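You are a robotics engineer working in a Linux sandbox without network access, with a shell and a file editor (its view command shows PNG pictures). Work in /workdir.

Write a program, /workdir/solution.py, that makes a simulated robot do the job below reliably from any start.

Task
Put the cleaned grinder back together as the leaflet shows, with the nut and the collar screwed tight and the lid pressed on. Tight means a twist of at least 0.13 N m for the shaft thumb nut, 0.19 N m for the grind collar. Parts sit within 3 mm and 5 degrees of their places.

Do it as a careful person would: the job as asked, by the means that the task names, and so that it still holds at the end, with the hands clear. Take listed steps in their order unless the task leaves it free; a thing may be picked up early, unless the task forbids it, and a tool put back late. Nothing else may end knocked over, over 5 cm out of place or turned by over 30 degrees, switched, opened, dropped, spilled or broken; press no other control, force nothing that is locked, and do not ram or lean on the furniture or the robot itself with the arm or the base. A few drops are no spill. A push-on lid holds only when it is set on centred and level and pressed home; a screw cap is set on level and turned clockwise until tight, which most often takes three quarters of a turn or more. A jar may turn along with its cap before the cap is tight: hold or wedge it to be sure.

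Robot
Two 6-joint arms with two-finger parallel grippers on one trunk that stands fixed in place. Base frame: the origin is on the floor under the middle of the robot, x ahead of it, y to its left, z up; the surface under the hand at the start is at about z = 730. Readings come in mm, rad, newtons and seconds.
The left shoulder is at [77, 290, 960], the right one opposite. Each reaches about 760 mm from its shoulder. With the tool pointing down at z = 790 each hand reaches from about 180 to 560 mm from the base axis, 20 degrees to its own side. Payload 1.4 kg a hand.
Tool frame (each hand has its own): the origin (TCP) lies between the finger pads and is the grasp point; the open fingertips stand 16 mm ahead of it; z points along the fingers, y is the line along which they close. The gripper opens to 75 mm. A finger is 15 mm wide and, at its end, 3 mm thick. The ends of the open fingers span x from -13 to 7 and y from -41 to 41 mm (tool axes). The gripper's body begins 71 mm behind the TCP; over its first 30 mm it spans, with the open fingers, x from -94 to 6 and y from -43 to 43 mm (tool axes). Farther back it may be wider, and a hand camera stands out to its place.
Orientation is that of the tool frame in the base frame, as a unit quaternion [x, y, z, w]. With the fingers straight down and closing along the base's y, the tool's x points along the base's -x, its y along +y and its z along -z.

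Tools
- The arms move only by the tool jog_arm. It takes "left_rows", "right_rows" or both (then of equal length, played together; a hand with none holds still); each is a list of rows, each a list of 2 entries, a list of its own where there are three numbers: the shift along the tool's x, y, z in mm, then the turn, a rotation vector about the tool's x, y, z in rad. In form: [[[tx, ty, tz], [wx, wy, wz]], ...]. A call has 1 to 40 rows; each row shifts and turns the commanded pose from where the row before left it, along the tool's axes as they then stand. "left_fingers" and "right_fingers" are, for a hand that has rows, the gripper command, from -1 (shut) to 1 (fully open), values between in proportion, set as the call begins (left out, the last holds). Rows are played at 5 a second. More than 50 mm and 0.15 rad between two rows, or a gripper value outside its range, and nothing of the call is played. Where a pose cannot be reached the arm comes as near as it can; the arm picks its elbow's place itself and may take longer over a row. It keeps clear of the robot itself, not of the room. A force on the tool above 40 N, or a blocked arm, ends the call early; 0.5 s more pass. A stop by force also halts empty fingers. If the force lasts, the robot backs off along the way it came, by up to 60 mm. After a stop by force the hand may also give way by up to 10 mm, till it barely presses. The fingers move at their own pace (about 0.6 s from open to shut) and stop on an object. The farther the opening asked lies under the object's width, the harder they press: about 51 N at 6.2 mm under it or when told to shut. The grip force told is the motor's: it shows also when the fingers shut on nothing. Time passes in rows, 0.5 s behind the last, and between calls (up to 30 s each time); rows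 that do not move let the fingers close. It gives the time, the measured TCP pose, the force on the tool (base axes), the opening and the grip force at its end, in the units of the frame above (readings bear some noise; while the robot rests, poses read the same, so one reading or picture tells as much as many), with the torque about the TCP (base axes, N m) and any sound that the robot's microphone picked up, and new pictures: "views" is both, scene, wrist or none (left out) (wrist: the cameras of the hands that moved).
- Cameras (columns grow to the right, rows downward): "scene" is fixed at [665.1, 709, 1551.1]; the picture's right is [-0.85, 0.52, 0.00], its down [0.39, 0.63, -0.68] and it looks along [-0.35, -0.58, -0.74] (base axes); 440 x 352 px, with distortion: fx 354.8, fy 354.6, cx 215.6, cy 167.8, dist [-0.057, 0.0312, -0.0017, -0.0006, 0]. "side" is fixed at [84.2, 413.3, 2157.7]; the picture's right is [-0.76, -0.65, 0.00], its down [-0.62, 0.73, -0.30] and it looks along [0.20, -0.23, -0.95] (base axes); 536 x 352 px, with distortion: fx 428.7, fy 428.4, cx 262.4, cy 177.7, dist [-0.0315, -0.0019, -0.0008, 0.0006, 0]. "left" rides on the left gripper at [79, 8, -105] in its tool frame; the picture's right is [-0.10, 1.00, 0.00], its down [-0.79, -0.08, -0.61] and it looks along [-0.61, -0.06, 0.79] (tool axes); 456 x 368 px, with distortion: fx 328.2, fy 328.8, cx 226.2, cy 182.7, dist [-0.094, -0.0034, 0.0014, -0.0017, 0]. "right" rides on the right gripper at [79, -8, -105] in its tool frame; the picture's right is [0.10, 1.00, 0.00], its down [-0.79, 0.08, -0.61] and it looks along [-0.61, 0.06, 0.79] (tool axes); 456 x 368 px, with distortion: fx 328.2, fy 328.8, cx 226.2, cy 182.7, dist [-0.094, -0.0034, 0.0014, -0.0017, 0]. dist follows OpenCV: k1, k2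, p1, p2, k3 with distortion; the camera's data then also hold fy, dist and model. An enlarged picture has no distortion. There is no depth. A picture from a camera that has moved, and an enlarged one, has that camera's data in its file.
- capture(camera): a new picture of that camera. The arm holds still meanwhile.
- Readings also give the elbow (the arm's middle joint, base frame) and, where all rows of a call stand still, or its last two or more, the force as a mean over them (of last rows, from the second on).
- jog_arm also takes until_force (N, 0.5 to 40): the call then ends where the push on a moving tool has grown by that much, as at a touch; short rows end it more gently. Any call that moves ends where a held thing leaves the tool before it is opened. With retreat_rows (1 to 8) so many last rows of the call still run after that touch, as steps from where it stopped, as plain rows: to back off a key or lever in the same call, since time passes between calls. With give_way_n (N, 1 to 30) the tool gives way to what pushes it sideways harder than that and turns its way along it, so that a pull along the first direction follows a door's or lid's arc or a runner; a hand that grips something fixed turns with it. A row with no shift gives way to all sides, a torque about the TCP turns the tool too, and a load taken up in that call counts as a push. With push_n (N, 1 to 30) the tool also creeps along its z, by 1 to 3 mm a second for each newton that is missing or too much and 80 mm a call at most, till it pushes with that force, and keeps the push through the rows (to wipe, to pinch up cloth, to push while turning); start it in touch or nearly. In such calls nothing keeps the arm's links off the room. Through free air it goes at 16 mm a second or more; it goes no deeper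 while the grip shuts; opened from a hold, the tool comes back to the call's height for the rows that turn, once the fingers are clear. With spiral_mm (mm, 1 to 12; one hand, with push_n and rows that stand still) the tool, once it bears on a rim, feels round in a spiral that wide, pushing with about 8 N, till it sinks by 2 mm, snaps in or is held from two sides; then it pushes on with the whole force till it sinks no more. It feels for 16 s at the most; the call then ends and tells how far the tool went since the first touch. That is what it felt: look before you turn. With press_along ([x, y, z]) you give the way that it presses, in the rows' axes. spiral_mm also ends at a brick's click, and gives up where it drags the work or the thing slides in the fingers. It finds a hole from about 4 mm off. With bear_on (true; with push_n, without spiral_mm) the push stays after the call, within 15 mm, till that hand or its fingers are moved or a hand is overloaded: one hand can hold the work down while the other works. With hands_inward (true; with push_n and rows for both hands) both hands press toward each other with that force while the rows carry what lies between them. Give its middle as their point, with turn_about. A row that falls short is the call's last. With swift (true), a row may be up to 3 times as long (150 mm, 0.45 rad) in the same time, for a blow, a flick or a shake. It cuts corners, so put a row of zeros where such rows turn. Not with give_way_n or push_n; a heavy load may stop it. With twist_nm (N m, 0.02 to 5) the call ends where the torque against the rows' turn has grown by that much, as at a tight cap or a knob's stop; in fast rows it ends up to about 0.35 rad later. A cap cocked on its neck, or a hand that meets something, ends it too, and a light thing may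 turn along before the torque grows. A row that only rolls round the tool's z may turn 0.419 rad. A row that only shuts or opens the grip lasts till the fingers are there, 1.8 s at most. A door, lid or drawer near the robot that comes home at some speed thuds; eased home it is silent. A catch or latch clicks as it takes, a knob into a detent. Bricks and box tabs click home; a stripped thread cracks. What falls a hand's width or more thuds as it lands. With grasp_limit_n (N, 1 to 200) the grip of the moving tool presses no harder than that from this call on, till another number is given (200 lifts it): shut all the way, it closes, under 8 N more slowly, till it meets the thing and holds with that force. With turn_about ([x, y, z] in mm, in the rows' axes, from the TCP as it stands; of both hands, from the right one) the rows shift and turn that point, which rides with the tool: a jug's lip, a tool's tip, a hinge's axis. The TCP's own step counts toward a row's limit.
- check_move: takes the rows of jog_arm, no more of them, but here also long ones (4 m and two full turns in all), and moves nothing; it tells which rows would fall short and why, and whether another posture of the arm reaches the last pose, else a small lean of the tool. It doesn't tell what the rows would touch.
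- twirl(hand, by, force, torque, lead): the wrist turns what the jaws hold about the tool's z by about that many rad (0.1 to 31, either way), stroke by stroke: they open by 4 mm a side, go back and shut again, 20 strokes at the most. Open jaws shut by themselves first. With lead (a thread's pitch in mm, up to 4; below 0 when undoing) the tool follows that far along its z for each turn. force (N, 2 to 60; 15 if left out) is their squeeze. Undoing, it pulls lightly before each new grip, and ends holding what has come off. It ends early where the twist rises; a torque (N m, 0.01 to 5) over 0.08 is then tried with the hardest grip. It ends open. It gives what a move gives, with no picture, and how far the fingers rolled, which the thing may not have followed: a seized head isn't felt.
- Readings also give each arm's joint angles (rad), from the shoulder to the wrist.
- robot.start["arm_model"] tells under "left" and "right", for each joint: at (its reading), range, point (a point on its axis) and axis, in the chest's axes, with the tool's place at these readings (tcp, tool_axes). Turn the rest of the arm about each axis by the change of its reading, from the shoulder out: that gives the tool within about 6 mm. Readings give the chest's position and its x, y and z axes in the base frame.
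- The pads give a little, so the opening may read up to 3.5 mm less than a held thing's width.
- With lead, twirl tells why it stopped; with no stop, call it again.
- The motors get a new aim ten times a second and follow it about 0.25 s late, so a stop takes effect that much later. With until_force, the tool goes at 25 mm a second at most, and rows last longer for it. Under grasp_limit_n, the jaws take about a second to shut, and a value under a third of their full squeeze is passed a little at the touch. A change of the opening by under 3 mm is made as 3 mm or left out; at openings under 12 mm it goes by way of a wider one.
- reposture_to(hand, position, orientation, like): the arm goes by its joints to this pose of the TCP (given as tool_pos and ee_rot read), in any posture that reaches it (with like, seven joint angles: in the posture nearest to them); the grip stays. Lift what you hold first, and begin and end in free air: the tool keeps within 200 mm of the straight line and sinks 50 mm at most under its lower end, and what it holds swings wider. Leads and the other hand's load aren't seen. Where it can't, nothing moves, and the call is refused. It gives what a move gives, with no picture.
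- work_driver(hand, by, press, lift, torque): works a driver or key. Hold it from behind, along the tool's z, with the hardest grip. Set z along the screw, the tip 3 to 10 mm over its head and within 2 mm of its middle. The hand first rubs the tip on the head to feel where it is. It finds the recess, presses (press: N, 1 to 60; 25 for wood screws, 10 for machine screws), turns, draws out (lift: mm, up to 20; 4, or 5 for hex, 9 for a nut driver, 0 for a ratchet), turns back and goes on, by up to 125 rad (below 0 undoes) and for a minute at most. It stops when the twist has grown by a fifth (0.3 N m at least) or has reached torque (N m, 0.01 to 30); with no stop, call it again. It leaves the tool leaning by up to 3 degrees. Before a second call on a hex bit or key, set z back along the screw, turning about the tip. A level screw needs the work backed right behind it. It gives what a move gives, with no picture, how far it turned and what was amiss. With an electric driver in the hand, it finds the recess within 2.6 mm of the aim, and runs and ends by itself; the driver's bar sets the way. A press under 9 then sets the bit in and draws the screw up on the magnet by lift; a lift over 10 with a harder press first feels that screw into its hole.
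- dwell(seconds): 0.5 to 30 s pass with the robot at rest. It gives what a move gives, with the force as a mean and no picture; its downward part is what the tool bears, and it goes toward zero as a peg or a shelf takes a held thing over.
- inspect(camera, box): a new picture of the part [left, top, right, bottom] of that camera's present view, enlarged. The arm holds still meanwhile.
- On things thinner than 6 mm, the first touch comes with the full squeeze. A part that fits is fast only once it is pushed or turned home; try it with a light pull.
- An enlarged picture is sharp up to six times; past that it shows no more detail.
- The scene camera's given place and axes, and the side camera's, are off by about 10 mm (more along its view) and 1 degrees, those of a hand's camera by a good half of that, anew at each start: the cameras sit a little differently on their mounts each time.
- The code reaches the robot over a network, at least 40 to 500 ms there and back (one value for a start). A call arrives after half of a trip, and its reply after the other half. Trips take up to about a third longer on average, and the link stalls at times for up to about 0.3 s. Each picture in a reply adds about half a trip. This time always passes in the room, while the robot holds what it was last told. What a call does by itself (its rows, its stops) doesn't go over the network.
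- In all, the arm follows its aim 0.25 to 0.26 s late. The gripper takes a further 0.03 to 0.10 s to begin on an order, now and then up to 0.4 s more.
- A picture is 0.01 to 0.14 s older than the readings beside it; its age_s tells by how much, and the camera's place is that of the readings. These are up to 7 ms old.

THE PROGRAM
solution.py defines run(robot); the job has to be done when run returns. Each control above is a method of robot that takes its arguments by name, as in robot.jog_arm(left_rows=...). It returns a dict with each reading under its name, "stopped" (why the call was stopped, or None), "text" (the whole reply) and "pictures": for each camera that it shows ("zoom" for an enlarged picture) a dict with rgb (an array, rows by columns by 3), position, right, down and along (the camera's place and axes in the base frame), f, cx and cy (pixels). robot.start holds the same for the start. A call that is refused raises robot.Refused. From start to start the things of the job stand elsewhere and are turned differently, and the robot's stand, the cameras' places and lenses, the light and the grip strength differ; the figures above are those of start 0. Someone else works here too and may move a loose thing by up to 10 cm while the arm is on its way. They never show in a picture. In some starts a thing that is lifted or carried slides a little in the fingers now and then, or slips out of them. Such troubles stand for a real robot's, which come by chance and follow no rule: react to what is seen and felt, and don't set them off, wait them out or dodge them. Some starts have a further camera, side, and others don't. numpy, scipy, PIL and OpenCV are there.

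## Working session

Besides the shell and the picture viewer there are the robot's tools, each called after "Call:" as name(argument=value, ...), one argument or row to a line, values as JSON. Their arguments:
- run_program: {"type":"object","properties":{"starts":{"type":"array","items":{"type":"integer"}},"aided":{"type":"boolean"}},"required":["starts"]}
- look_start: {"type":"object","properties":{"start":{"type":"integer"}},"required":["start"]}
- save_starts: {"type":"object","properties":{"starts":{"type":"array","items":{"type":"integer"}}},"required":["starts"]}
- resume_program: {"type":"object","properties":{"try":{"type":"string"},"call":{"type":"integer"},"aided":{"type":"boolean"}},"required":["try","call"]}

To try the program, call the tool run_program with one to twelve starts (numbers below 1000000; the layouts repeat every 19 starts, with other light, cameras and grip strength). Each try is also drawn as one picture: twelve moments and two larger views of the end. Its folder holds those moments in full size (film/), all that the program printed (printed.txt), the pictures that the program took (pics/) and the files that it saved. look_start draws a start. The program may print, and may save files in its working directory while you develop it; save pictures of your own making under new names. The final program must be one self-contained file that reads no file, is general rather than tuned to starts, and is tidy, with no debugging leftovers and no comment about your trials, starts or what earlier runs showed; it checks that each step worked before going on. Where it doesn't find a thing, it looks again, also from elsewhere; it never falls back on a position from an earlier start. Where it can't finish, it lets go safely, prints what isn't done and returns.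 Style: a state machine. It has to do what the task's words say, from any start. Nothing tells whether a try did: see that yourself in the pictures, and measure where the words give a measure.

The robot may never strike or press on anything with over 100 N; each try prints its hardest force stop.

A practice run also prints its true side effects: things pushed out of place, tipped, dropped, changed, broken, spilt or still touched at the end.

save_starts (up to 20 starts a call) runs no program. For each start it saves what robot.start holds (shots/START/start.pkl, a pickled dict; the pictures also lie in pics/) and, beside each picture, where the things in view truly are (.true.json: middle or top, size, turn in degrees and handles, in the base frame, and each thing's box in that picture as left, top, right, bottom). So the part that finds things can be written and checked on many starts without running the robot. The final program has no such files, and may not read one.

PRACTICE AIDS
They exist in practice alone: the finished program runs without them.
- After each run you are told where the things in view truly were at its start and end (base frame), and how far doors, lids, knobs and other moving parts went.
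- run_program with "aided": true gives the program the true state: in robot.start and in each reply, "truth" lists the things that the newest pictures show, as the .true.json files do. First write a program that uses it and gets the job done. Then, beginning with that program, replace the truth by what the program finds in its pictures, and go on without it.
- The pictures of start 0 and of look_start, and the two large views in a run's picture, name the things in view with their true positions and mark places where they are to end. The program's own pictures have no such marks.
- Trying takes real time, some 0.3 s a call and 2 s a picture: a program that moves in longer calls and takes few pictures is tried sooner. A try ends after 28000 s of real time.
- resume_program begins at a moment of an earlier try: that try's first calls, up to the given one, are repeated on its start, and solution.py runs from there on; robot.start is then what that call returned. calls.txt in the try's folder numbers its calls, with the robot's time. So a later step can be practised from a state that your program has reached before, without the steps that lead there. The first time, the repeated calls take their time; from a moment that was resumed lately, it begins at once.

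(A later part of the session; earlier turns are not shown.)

Call:
run_program(
  starts=[8,9,12,16,17,5,1,10],
  aided=true,
)

```text
start 8: the program ran to its end; ended at 96 s after 75 calls; force stops 0; side effects: none; picture: runs/036_start8/film.png
truly, at the start (base frame, mm): blue grinder body middle [567.0, -31.0, 822.0], turned 8.0 degrees; catch cup middle [494.0, 117.0, 769.0], turned 87.0 degrees; grinder chute middle [226.0, 22.0, 755.0], turned 134.0 degrees; brass sweeper middle [231.0, 357.0, 743.0], turned -121.0 degrees; cone burr middle [439.0, 322.0, 748.0], turned -63.0 degrees; white spacer middle [380.0, 420.0, 750.0], turned -90.0 degrees; carrier spring middle [380.0, 173.0, 747.0], turned -120.0 degrees; carrier spring middle [319.0, 229.0, 747.0], turned 142.0 degrees; carrier spring middle [425.0, 198.0, 747.0], turned -99.0 degrees; red burr carrier middle [487.0, 234.0, 752.0], turned -84.0 degrees; ring burr middle [438.0, 490.0, 741.0], turned -110.0 degrees; orange bean guard middle [393.0, -228.0, 755.0], turned 13.0 degrees; blue hopper middle [241.0, -233.0, 758.0], turned -170.0 degrees; rubber bellows middle [409.0, -78.0, 759.0], turned -114.0 degrees; shaft thumb nut middle [244.0, 438.0, 746.0], turned -176.0 degrees; grind collar middle [306.0, -134.0, 762.0], turned -12.0 degrees
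truly, at the end (base frame, mm): blue grinder body middle [567.0, -31.0, 822.0], turned 8.0 degrees; catch cup middle [494.0, 117.0, 769.0], turned 87.0 degrees; grinder chute middle [226.0, 22.0, 755.0], turned 134.0 degrees; brass sweeper middle [231.0, 357.0, 743.0], turned -121.0 degrees; cone burr middle [439.0, 322.0, 748.0], turned -63.0 degrees; white spacer middle [380.0, 420.0, 750.0], turned -90.0 degrees; carrier spring middle [380.0, 173.0, 747.0], turned -120.0 degrees; carrier spring middle [319.0, 229.0, 747.0], turned 142.0 degrees; carrier spring middle [425.0, 198.0, 747.0], turned -99.0 degrees; red burr carrier middle [487.0, 234.0, 752.0], turned -84.0 degrees; ring burr middle [438.0, 490.0, 741.0], turned -110.0 degrees; orange bean guard middle [393.0, -228.0, 755.0], turned 13.0 degrees; blue hopper middle [241.0, -233.0, 758.0], turned -170.0 degrees; rubber bellows middle [409.0, -78.0, 759.0], turned -114.0 degrees; shaft thumb nut middle [244.0, 438.0, 746.0], turned -176.0 degrees; grind collar middle [306.0, -134.0, 762.0], turned -12.0 degrees
surveyed 14 views [c75 t95 r277] gauge [2.07 0.63 0.4 ] [('carrier', [-7.0, 2.0, -1.0], 0, 0)]
CHECKPOINT survey call 75 [c75 t95 r277]
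[c75 t95 r277]

start 9: the program ran to its end; ended at 109 s after 74 calls; force stops 0; side effects: none; picture: runs/036_start9/film.png
truly, at the start (base frame, mm): blue grinder body middle [427.0, -105.0, 827.0], turned -90.0 degrees; catch cup middle [373.0, 54.0, 769.0], turned 101.0 degrees; grinder chute middle [277.0, 129.0, 755.0], turned 22.0 degrees; brass sweeper middle [317.0, 382.0, 736.0], turned -91.0 degrees; cone burr middle [270.0, 322.0, 738.0], turned 90.0 degrees; white spacer middle [430.0, 270.0, 750.0], turned -90.0 degrees; carrier spring middle [486.0, 38.0, 747.0], turned 138.0 degrees; carrier spring middle [395.0, 128.0, 747.0], turned -54.0 degrees; red burr carrier middle [501.0, 134.0, 752.0], turned 65.0 degrees; ring burr middle [275.0, 185.0, 747.0], turned 178.0 degrees; orange bean guard middle [564.0, -485.0, 755.0], turned 152.0 degrees; blue hopper middle [331.0, -398.0, 758.0], turned -61.0 degrees; rubber bellows middle [618.0, -252.0, 757.0], turned -179.0 degrees; shaft thumb nut middle [296.0, 278.0, 746.0], turned 81.0 degrees; grind collar middle [365.0, -255.0, 762.0], turned -90.0 degrees; walnut bellows lid middle [567.0, -392.0, 749.0], turned 155.0 degrees
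truly, at the end (base frame, mm): blue grinder body middle [427.0, -105.0, 827.0], turned -90.0 degrees; catch cup middle [373.0, 54.0, 769.0], turned 101.0 degrees; grinder chute middle [277.0, 129.0, 755.0], turned 22.0 degrees; brass sweeper middle [317.0, 382.0, 736.0], turned -91.0 degrees; cone burr middle [270.0, 322.0, 738.0], turned 90.0 degrees; white spacer middle [430.0, 270.0, 750.0], turned -90.0 degrees; carrier spring middle [486.0, 38.0, 747.0], turned 138.0 degrees; carrier spring middle [395.0, 128.0, 747.0], turned -54.0 degrees; red burr carrier middle [501.0, 134.0, 752.0], turned 65.0 degrees; ring burr middle [275.0, 185.0, 747.0], turned 178.0 degrees; orange bean guard middle [564.0, -485.0, 755.0], turned 152.0 degrees; blue hopper middle [331.0, -398.0, 758.0], turned -61.0 degrees; rubber bellows middle [618.0, -252.0, 757.0], turned -179.0 degrees; shaft thumb nut middle [296.0, 278.0, 746.0], turned 81.0 degrees; grind collar middle [365.0, -255.0, 762.0], turned -90.0 degrees; walnut bellows lid middle [567.0, -392.0, 749.0], turned 155.0 degrees
surveyed 14 views [c74 t108 r288] gauge [-5.78 -2.05  0.09] [('carrier', [11.0, 1.0, -1.0], 0, 0)]
CHECKPOINT survey call 74 [c74 t108 r288]
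[c74 t108 r288]

start 12: the program ran to its end; ended at 275 s after 107 calls; force stops 0; side effects: none; picture: runs/036_start12/film.png
truly, at the start (base frame, mm): blue grinder body middle [282.0, -138.0, 827.0], turned 86.0 degrees; catch cup middle [332.0, 129.0, 769.0], turned 171.0 degrees; grinder chute middle [178.0, -26.0, 741.0], turned -30.0 degrees; brass sweeper middle [426.0, 234.0, 746.0], turned 159.0 degrees; cone burr middle [337.0, 191.0, 748.0], turned -176.0 degrees; white spacer middle [336.0, 267.0, 750.0], turned -90.0 degrees; carrier spring middle [306.0, 38.0, 747.0], turned 119.0 degrees; carrier spring middle [408.0, -20.0, 747.0], turned -32.0 degrees; carrier spring middle [294.0, 76.0, 747.0], turned 162.0 degrees; red burr carrier middle [452.0, 78.0, 752.0], turned -54.0 degrees; ring burr middle [381.0, 323.0, 748.0], turned 98.0 degrees; orange bean guard middle [186.0, -364.0, 752.0], turned 139.0 degrees; blue hopper middle [314.0, -540.0, 755.0], turned -31.0 degrees; rubber bellows middle [486.0, -256.0, 759.0], turned 64.0 degrees; shaft thumb nut middle [200.0, 197.0, 746.0], turned 97.0 degrees; grind collar middle [272.0, -258.0, 762.0], turned -90.0 degrees
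truly, at the end (base frame, mm): blue grinder body middle [282.0, -138.0, 827.0], turned 86.0 degrees; catch cup middle [332.0, 129.0, 769.0], turned 171.0 degrees; grinder chute middle [178.0, -26.0, 741.0], turned -30.0 degrees; brass sweeper middle [426.0, 234.0, 746.0], turned 159.0 degrees; cone burr middle [337.0, 191.0, 748.0], turned -176.0 degrees; white spacer middle [336.0, 267.0, 750.0], turned -90.0 degrees; carrier spring middle [306.0, 38.0, 747.0], turned 119.0 degrees; carrier spring middle [408.0, -20.0, 747.0], turned -32.0 degrees; carrier spring middle [294.0, 76.0, 747.0], turned 162.0 degrees; red burr carrier middle [452.0, 78.0, 752.0], turned -54.0 degrees; ring burr middle [381.0, 323.0, 748.0], turned 98.0 degrees; orange bean guard middle [186.0, -364.0, 752.0], turned 139.0 degrees; blue hopper middle [314.0, -540.0, 755.0], turned -31.0 degrees; rubber bellows middle [486.0, -256.0, 759.0], turned 64.0 degrees; shaft thumb nut middle [200.0, 197.0, 746.0], turned 97.0 degrees; grind collar middle [272.0, -258.0, 762.0], turned -90.0 degrees
<run_path>.Setback: not found: chute
[c107 t275 r691]

start 16: the program ran to its end; ended at 159 s after 94 calls; force stops 0; side effects: none; picture: runs/036_start16/film.png
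truly, at the start (base frame, mm): blue grinder body middle [448.0, -36.0, 827.0], turned 7.0 degrees; catch cup middle [431.0, 167.0, 769.0], turned 116.0 degrees; grinder chute middle [691.0, 231.0, 741.0], turned 160.0 degrees; brass sweeper middle [396.0, 350.0, 746.0], turned 139.0 degrees; cone burr middle [496.0, 340.0, 748.0], turned -108.0 degrees; white spacer middle [475.0, 398.0, 750.0], turned -89.0 degrees; carrier spring middle [470.0, 246.0, 747.0], turned 86.0 degrees; red burr carrier middle [528.0, 221.0, 752.0], turned 88.0 degrees; ring burr middle [612.0, 416.0, 751.0], turned 28.0 degrees; orange bean guard middle [484.0, -263.0, 755.0], turned 146.0 degrees; blue hopper middle [353.0, -312.0, 758.0], turned 12.0 degrees; rubber bellows middle [576.0, -85.0, 759.0], turned -160.0 degrees; shaft thumb nut middle [362.0, 512.0, 736.0], turned 33.0 degrees; grind collar middle [676.0, -52.0, 760.0], turned 84.0 degrees; walnut bellows lid middle [636.0, -301.0, 749.0], turned -153.0 degrees; grinder parts board middle [501.0, 23.0, 749.0], turned -89.0 degrees
truly, at the end (base frame, mm): blue grinder body middle [448.0, -36.0, 827.0], turned 7.0 degrees; catch cup middle [431.0, 167.0, 769.0], turned 116.0 degrees; grinder chute middle [691.0, 231.0, 741.0], turned 160.0 degrees; brass sweeper middle [396.0, 350.0, 746.0], turned 139.0 degrees; cone burr middle [496.0, 340.0, 748.0], turned -108.0 degrees; white spacer middle [475.0, 398.0, 750.0], turned -89.0 degrees; carrier spring middle [543.0, 126.0, 747.0], turned 89.0 degrees; red burr carrier middle [528.0, 221.0, 752.0], turned 88.0 degrees; ring burr middle [612.0, 416.0, 751.0], turned 28.0 degrees; orange bean guard middle [484.0, -263.0, 755.0], turned 146.0 degrees; blue hopper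 middle [353.0, -312.0, 758.0], turned 12.0 degrees; rubber bellows middle [576.0, -85.0, 759.0], turned -160.0 degrees; shaft thumb nut middle [362.0, 512.0, 736.0], turned 33.0 degrees; grind collar middle [676.0, -52.0, 760.0], turned 84.0 degrees; walnut bellows lid middle [636.0, -301.0, 749.0], turned -153.0 degrees; grinder parts board middle [501.0, 23.0, 749.0], turned -89.0 degrees
surveyed 18 views [c94 t158 r394] gauge [ 1.59 -0.2   0.19] [('carrier', [9.0, 4.0, -1.0], 0, 0), ('lid', [-1.0, 1.0, 1.0], 4, 0)]
CHECKPOINT survey call 94 [c94 t158 r394]
[c94 t158 r394]

start 17: the program ran to its end; ended at 139 s after 97 calls; force stops 0; side effects: none; picture: runs/036_start17/film.png
truly, at the start (base frame, mm): blue grinder body middle [488.0, -37.0, 827.0], turned -122.0 degrees; catch cup middle [322.0, 85.0, 769.0], turned 72.0 degrees; grinder chute middle [218.0, 66.0, 755.0], turned 37.0 degrees; brass sweeper middle [241.0, 283.0, 746.0], turned 46.0 degrees; cone burr middle [273.0, 431.0, 744.0], turned 136.0 degrees; white spacer middle [370.0, 374.0, 750.0], turned -90.0 degrees; carrier spring middle [478.0, 98.0, 747.0], turned 102.0 degrees; carrier spring middle [449.0, 69.0, 747.0], turned 99.0 degrees; carrier spring middle [331.0, 203.0, 747.0], turned -156.0 degrees; red burr carrier middle [492.0, 170.0, 752.0], turned -90.0 degrees; ring burr middle [512.0, 259.0, 751.0], turned 165.0 degrees; orange bean guard middle [322.0, -285.0, 755.0], turned 116.0 degrees; blue hopper middle [416.0, -393.0, 758.0], turned -117.0 degrees; rubber bellows middle [417.0, -227.0, 759.0], turned -111.0 degrees; shaft thumb nut middle [429.0, 342.0, 746.0], turned -120.0 degrees; grind collar middle [309.0, -152.0, 762.0], turned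 -90.0 degrees
truly, at the end (base frame, mm): blue grinder body middle [488.0, -37.0, 827.0], turned -122.0 degrees; catch cup middle [322.0, 85.0, 769.0], turned 72.0 degrees; grinder chute middle [218.0, 66.0, 755.0], turned 37.0 degrees; brass sweeper middle [241.0, 283.0, 746.0], turned 46.0 degrees; cone burr middle [273.0, 431.0, 744.0], turned 136.0 degrees; white spacer middle [370.0, 374.0, 750.0], turned -90.0 degrees; carrier spring middle [478.0, 98.0, 747.0], turned 102.0 degrees; carrier spring middle [449.0, 69.0, 747.0], turned 99.0 degrees; carrier spring middle [331.0, 203.0, 747.0], turned -156.0 degrees; red burr carrier middle [492.0, 170.0, 752.0], turned -90.0 degrees; ring burr middle [512.0, 259.0, 751.0], turned 165.0 degrees; orange bean guard middle [322.0, -285.0, 755.0], turned 116.0 degrees; blue hopper middle [416.0, -393.0, 758.0], turned -117.0 degrees; rubber bellows middle [417.0, -227.0, 759.0], turned -111.0 degrees; shaft thumb nut middle [429.0, 342.0, 746.0], turned -120.0 degrees; grind collar middle [309.0, -152.0, 762.0], turned -90.0 degrees
surveyed 15 views [c97 t138 r373] gauge [-0.46 -0.89  0.21] [('carrier', [-6.0, 4.0, -1.0], 0, 0)]
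CHECKPOINT survey call 97 [c97 t138 r373]
[c97 t138 r373]

start 5: the program ran to its end; ended at 75 s after 64 calls; force stops 0; side effects: none; picture: runs/036_start5/film.png
truly, at the start (base frame, mm): blue grinder body middle [477.0, 45.0, 827.0], turned -90.0 degrees; catch cup middle [429.0, 161.0, 769.0], turned -138.0 degrees; grinder chute middle [302.0, 195.0, 741.0], turned -177.0 degrees; brass sweeper middle [344.0, 427.0, 746.0], turned -87.0 degrees; cone burr middle [566.0, 398.0, 748.0], turned 152.0 degrees; white spacer middle [480.0, 420.0, 750.0], turned -90.0 degrees; carrier spring middle [544.0, 217.0, 747.0], turned -147.0 degrees; carrier spring middle [476.0, 265.0, 747.0], turned -15.0 degrees; carrier spring middle [481.0, 300.0, 747.0], turned 26.0 degrees; red burr carrier middle [591.0, 156.0, 752.0], turned 93.0 degrees; ring burr middle [446.0, 487.0, 746.0], turned -177.0 degrees; orange bean guard middle [614.0, -284.0, 755.0], turned 63.0 degrees; blue hopper middle [381.0, -303.0, 758.0], turned -18.0 degrees; rubber bellows middle [523.0, -169.0, 759.0], turned -166.0 degrees; shaft thumb nut middle [508.0, 522.0, 736.0], turned 24.0 degrees; grind collar middle [415.0, -105.0, 762.0], turned -90.0 degrees
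truly, at the end (base frame, mm): blue grinder body middle [477.0, 45.0, 827.0], turned -90.0 degrees; catch cup middle [429.0, 161.0, 769.0], turned -138.0 degrees; grinder chute middle [302.0, 195.0, 741.0], turned -177.0 degrees; brass sweeper middle [344.0, 427.0, 746.0], turned -87.0 degrees; cone burr middle [566.0, 398.0, 748.0], turned 152.0 degrees; white spacer middle [480.0, 420.0, 750.0], turned -90.0 degrees; carrier spring middle [544.0, 217.0, 747.0], turned -147.0 degrees; carrier spring middle [476.0, 265.0, 747.0], turned -15.0 degrees; carrier spring middle [481.0, 300.0, 747.0], turned 26.0 degrees; red burr carrier middle [591.0, 156.0, 752.0], turned 93.0 degrees; ring burr middle [446.0, 487.0, 746.0], turned -177.0 degrees; orange bean guard middle [614.0, -284.0, 755.0], turned 63.0 degrees; blue hopper middle [381.0, -303.0, 758.0], turned -18.0 degrees; rubber bellows middle [523.0, -169.0, 759.0], turned -166.0 degrees; shaft thumb nut middle [508.0, 522.0, 736.0], turned 24.0 degrees; grind collar middle [415.0, -105.0, 762.0], turned -90.0 degrees
surveyed 12 views [c64 t73 r245] gauge [ 0.43 -0.23  0.06] [('carrier', [9.0, 4.0, -1.0], 0, 0)]
CHECKPOINT survey call 64 [c64 t73 r245]
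[c64 t73 r245]

start 1: the program ran to its end; ended at 150 s after 79 calls; force stops 0; side effects: none; picture: runs/036_start1/film.png
truly, at the start (base frame, mm): blue grinder body middle [506.0, -80.0, 827.0], turned 85.0 degrees; catch cup middle [453.0, 53.0, 769.0], turned -115.0 degrees; grinder chute middle [649.0, 15.0, 757.0], turned -4.0 degrees; brass sweeper middle [427.0, 218.0, 746.0], turned -147.0 degrees; cone burr middle [379.0, 394.0, 738.0], turned -122.0 degrees; white spacer middle [477.0, 319.0, 750.0], turned -90.0 degrees; carrier spring middle [550.0, 28.0, 747.0], turned 59.0 degrees; carrier spring middle [520.0, 150.0, 747.0], turned 94.0 degrees; carrier spring middle [555.0, 172.0, 747.0], turned 82.0 degrees; red burr carrier middle [598.0, 114.0, 752.0], turned -90.0 degrees; ring burr middle [629.0, 206.0, 751.0], turned 149.0 degrees; orange bean guard middle [327.0, -365.0, 752.0], turned -28.0 degrees; blue hopper middle [496.0, -428.0, 758.0], turned 83.0 degrees; rubber bellows middle [639.0, -256.0, 759.0], turned -32.0 degrees; shaft thumb nut middle [537.0, 375.0, 736.0], turned -30.0 degrees; grind collar middle [498.0, -232.0, 762.0], turned 31.0 degrees
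truly, at the end (base frame, mm): blue grinder body middle [506.0, -80.0, 827.0], turned 85.0 degrees; catch cup middle [453.0, 53.0, 769.0], turned -115.0 degrees; grinder chute middle [649.0, 15.0, 757.0], turned -4.0 degrees; brass sweeper middle [427.0, 218.0, 746.0], turned -147.0 degrees; cone burr middle [379.0, 394.0, 738.0], turned -122.0 degrees; white spacer middle [477.0, 319.0, 750.0], turned -90.0 degrees; carrier spring middle [550.0, 28.0, 747.0], turned 59.0 degrees; carrier spring middle [520.0, 150.0, 747.0], turned 94.0 degrees; red burr carrier middle [598.0, 114.0, 752.0], turned -90.0 degrees; ring burr middle [629.0, 206.0, 751.0], turned 149.0 degrees; orange bean guard middle [327.0, -365.0, 752.0], turned -28.0 degrees; blue hopper middle [496.0, -428.0, 758.0], turned 83.0 degrees; rubber bellows middle [639.0, -256.0, 759.0], turned -32.0 degrees; shaft thumb nut middle [537.0, 375.0, 736.0], turned -30.0 degrees; grind collar middle [498.0, -232.0, 762.0], turned 31.0 degrees; walnut bellows lid middle [588.0, -408.0, 749.0], turned 148.0 degrees
surveyed 15 views [c79 t148 r415] gauge [-0.37  2.07  0.39] [('guard', [-0.0, 1.0, 4.0], 21, 21)]
CHECKPOINT survey call 79 [c79 t148 r415]
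[c79 t148 r415]

start 10: the program ran to its end; ended at 171 s after 94 calls; force stops 0; side effects: none; picture: runs/036_start10/film.png
truly, at the start (base frame, mm): blue grinder body middle [477.0, -5.0, 827.0], turned -90.0 degrees; catch cup middle [447.0, 97.0, 769.0], turned 12.0 degrees; grinder chute middle [677.0, 65.0, 744.0], turned 138.0 degrees; brass sweeper middle [335.0, 370.0, 744.0], turned -123.0 degrees; cone burr middle [548.0, 441.0, 738.0], turned 43.0 degrees; white spacer middle [480.0, 370.0, 750.0], turned -90.0 degrees; carrier spring middle [467.0, 237.0, 747.0], turned 180.0 degrees; carrier spring middle [432.0, 213.0, 747.0], turned -41.0 degrees; carrier spring middle [505.0, 198.0, 747.0], turned 170.0 degrees; red burr carrier middle [575.0, 115.0, 752.0], turned 21.0 degrees; ring burr middle [348.0, 451.0, 741.0], turned -147.0 degrees; orange bean guard middle [331.0, -258.0, 752.0], turned 163.0 degrees; blue hopper middle [636.0, -331.0, 758.0], turned 169.0 degrees; rubber bellows middle [670.0, -220.0, 757.0], turned 101.0 degrees; shaft thumb nut middle [553.0, 374.0, 746.0], turned 9.0 degrees; grind collar middle [415.0, -155.0, 762.0], turned -90.0 degrees
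truly, at the end (base frame, mm): blue grinder body middle [477.0, -5.0, 827.0], turned -90.0 degrees; catch cup middle [447.0, 97.0, 769.0], turned 12.0 degrees; grinder chute middle [677.0, 65.0, 744.0], turned 138.0 degrees; brass sweeper middle [335.0, 370.0, 744.0], turned -123.0 degrees; cone burr middle [548.0, 441.0, 738.0], turned 43.0 degrees; white spacer middle [480.0, 370.0, 750.0], turned -90.0 degrees; carrier spring middle [467.0, 237.0, 747.0], turned 180.0 degrees; carrier spring middle [432.0, 213.0, 747.0], turned -41.0 degrees; carrier spring middle [505.0, 198.0, 747.0], turned 170.0 degrees; red burr carrier middle [575.0, 115.0, 752.0], turned 21.0 degrees; ring burr middle [348.0, 451.0, 741.0], turned -147.0 degrees; orange bean guard middle [331.0, -258.0, 752.0], turned 163.0 degrees; blue hopper middle [636.0, -331.0, 758.0], turned 169.0 degrees; rubber bellows middle [670.0, -220.0, 757.0], turned 101.0 degrees; shaft thumb nut middle [553.0, 374.0, 746.0], turned 9.0 degrees; grind collar middle [415.0, -155.0, 762.0], turned -90.0 degrees
surveyed 18 views [c94 t170 r422] gauge [ 0.27 -6.09  0.08] [('hopper', [-6.0, -1.0, -0.0], 0, 0), ('guard', [-7.0, 2.0, 4.0], 25, 25), ('collar', [-5.0, 1.0, 1.0], 0, 0), ('bellows', [-6.0, -2.0, -0.0], 21, 21), ('spring', [-105.0, -490.0, -12.0], 99, 0)]
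CHECKPOINT survey call 94 [c94 t170 r422]
[c94 t170 r422]
```

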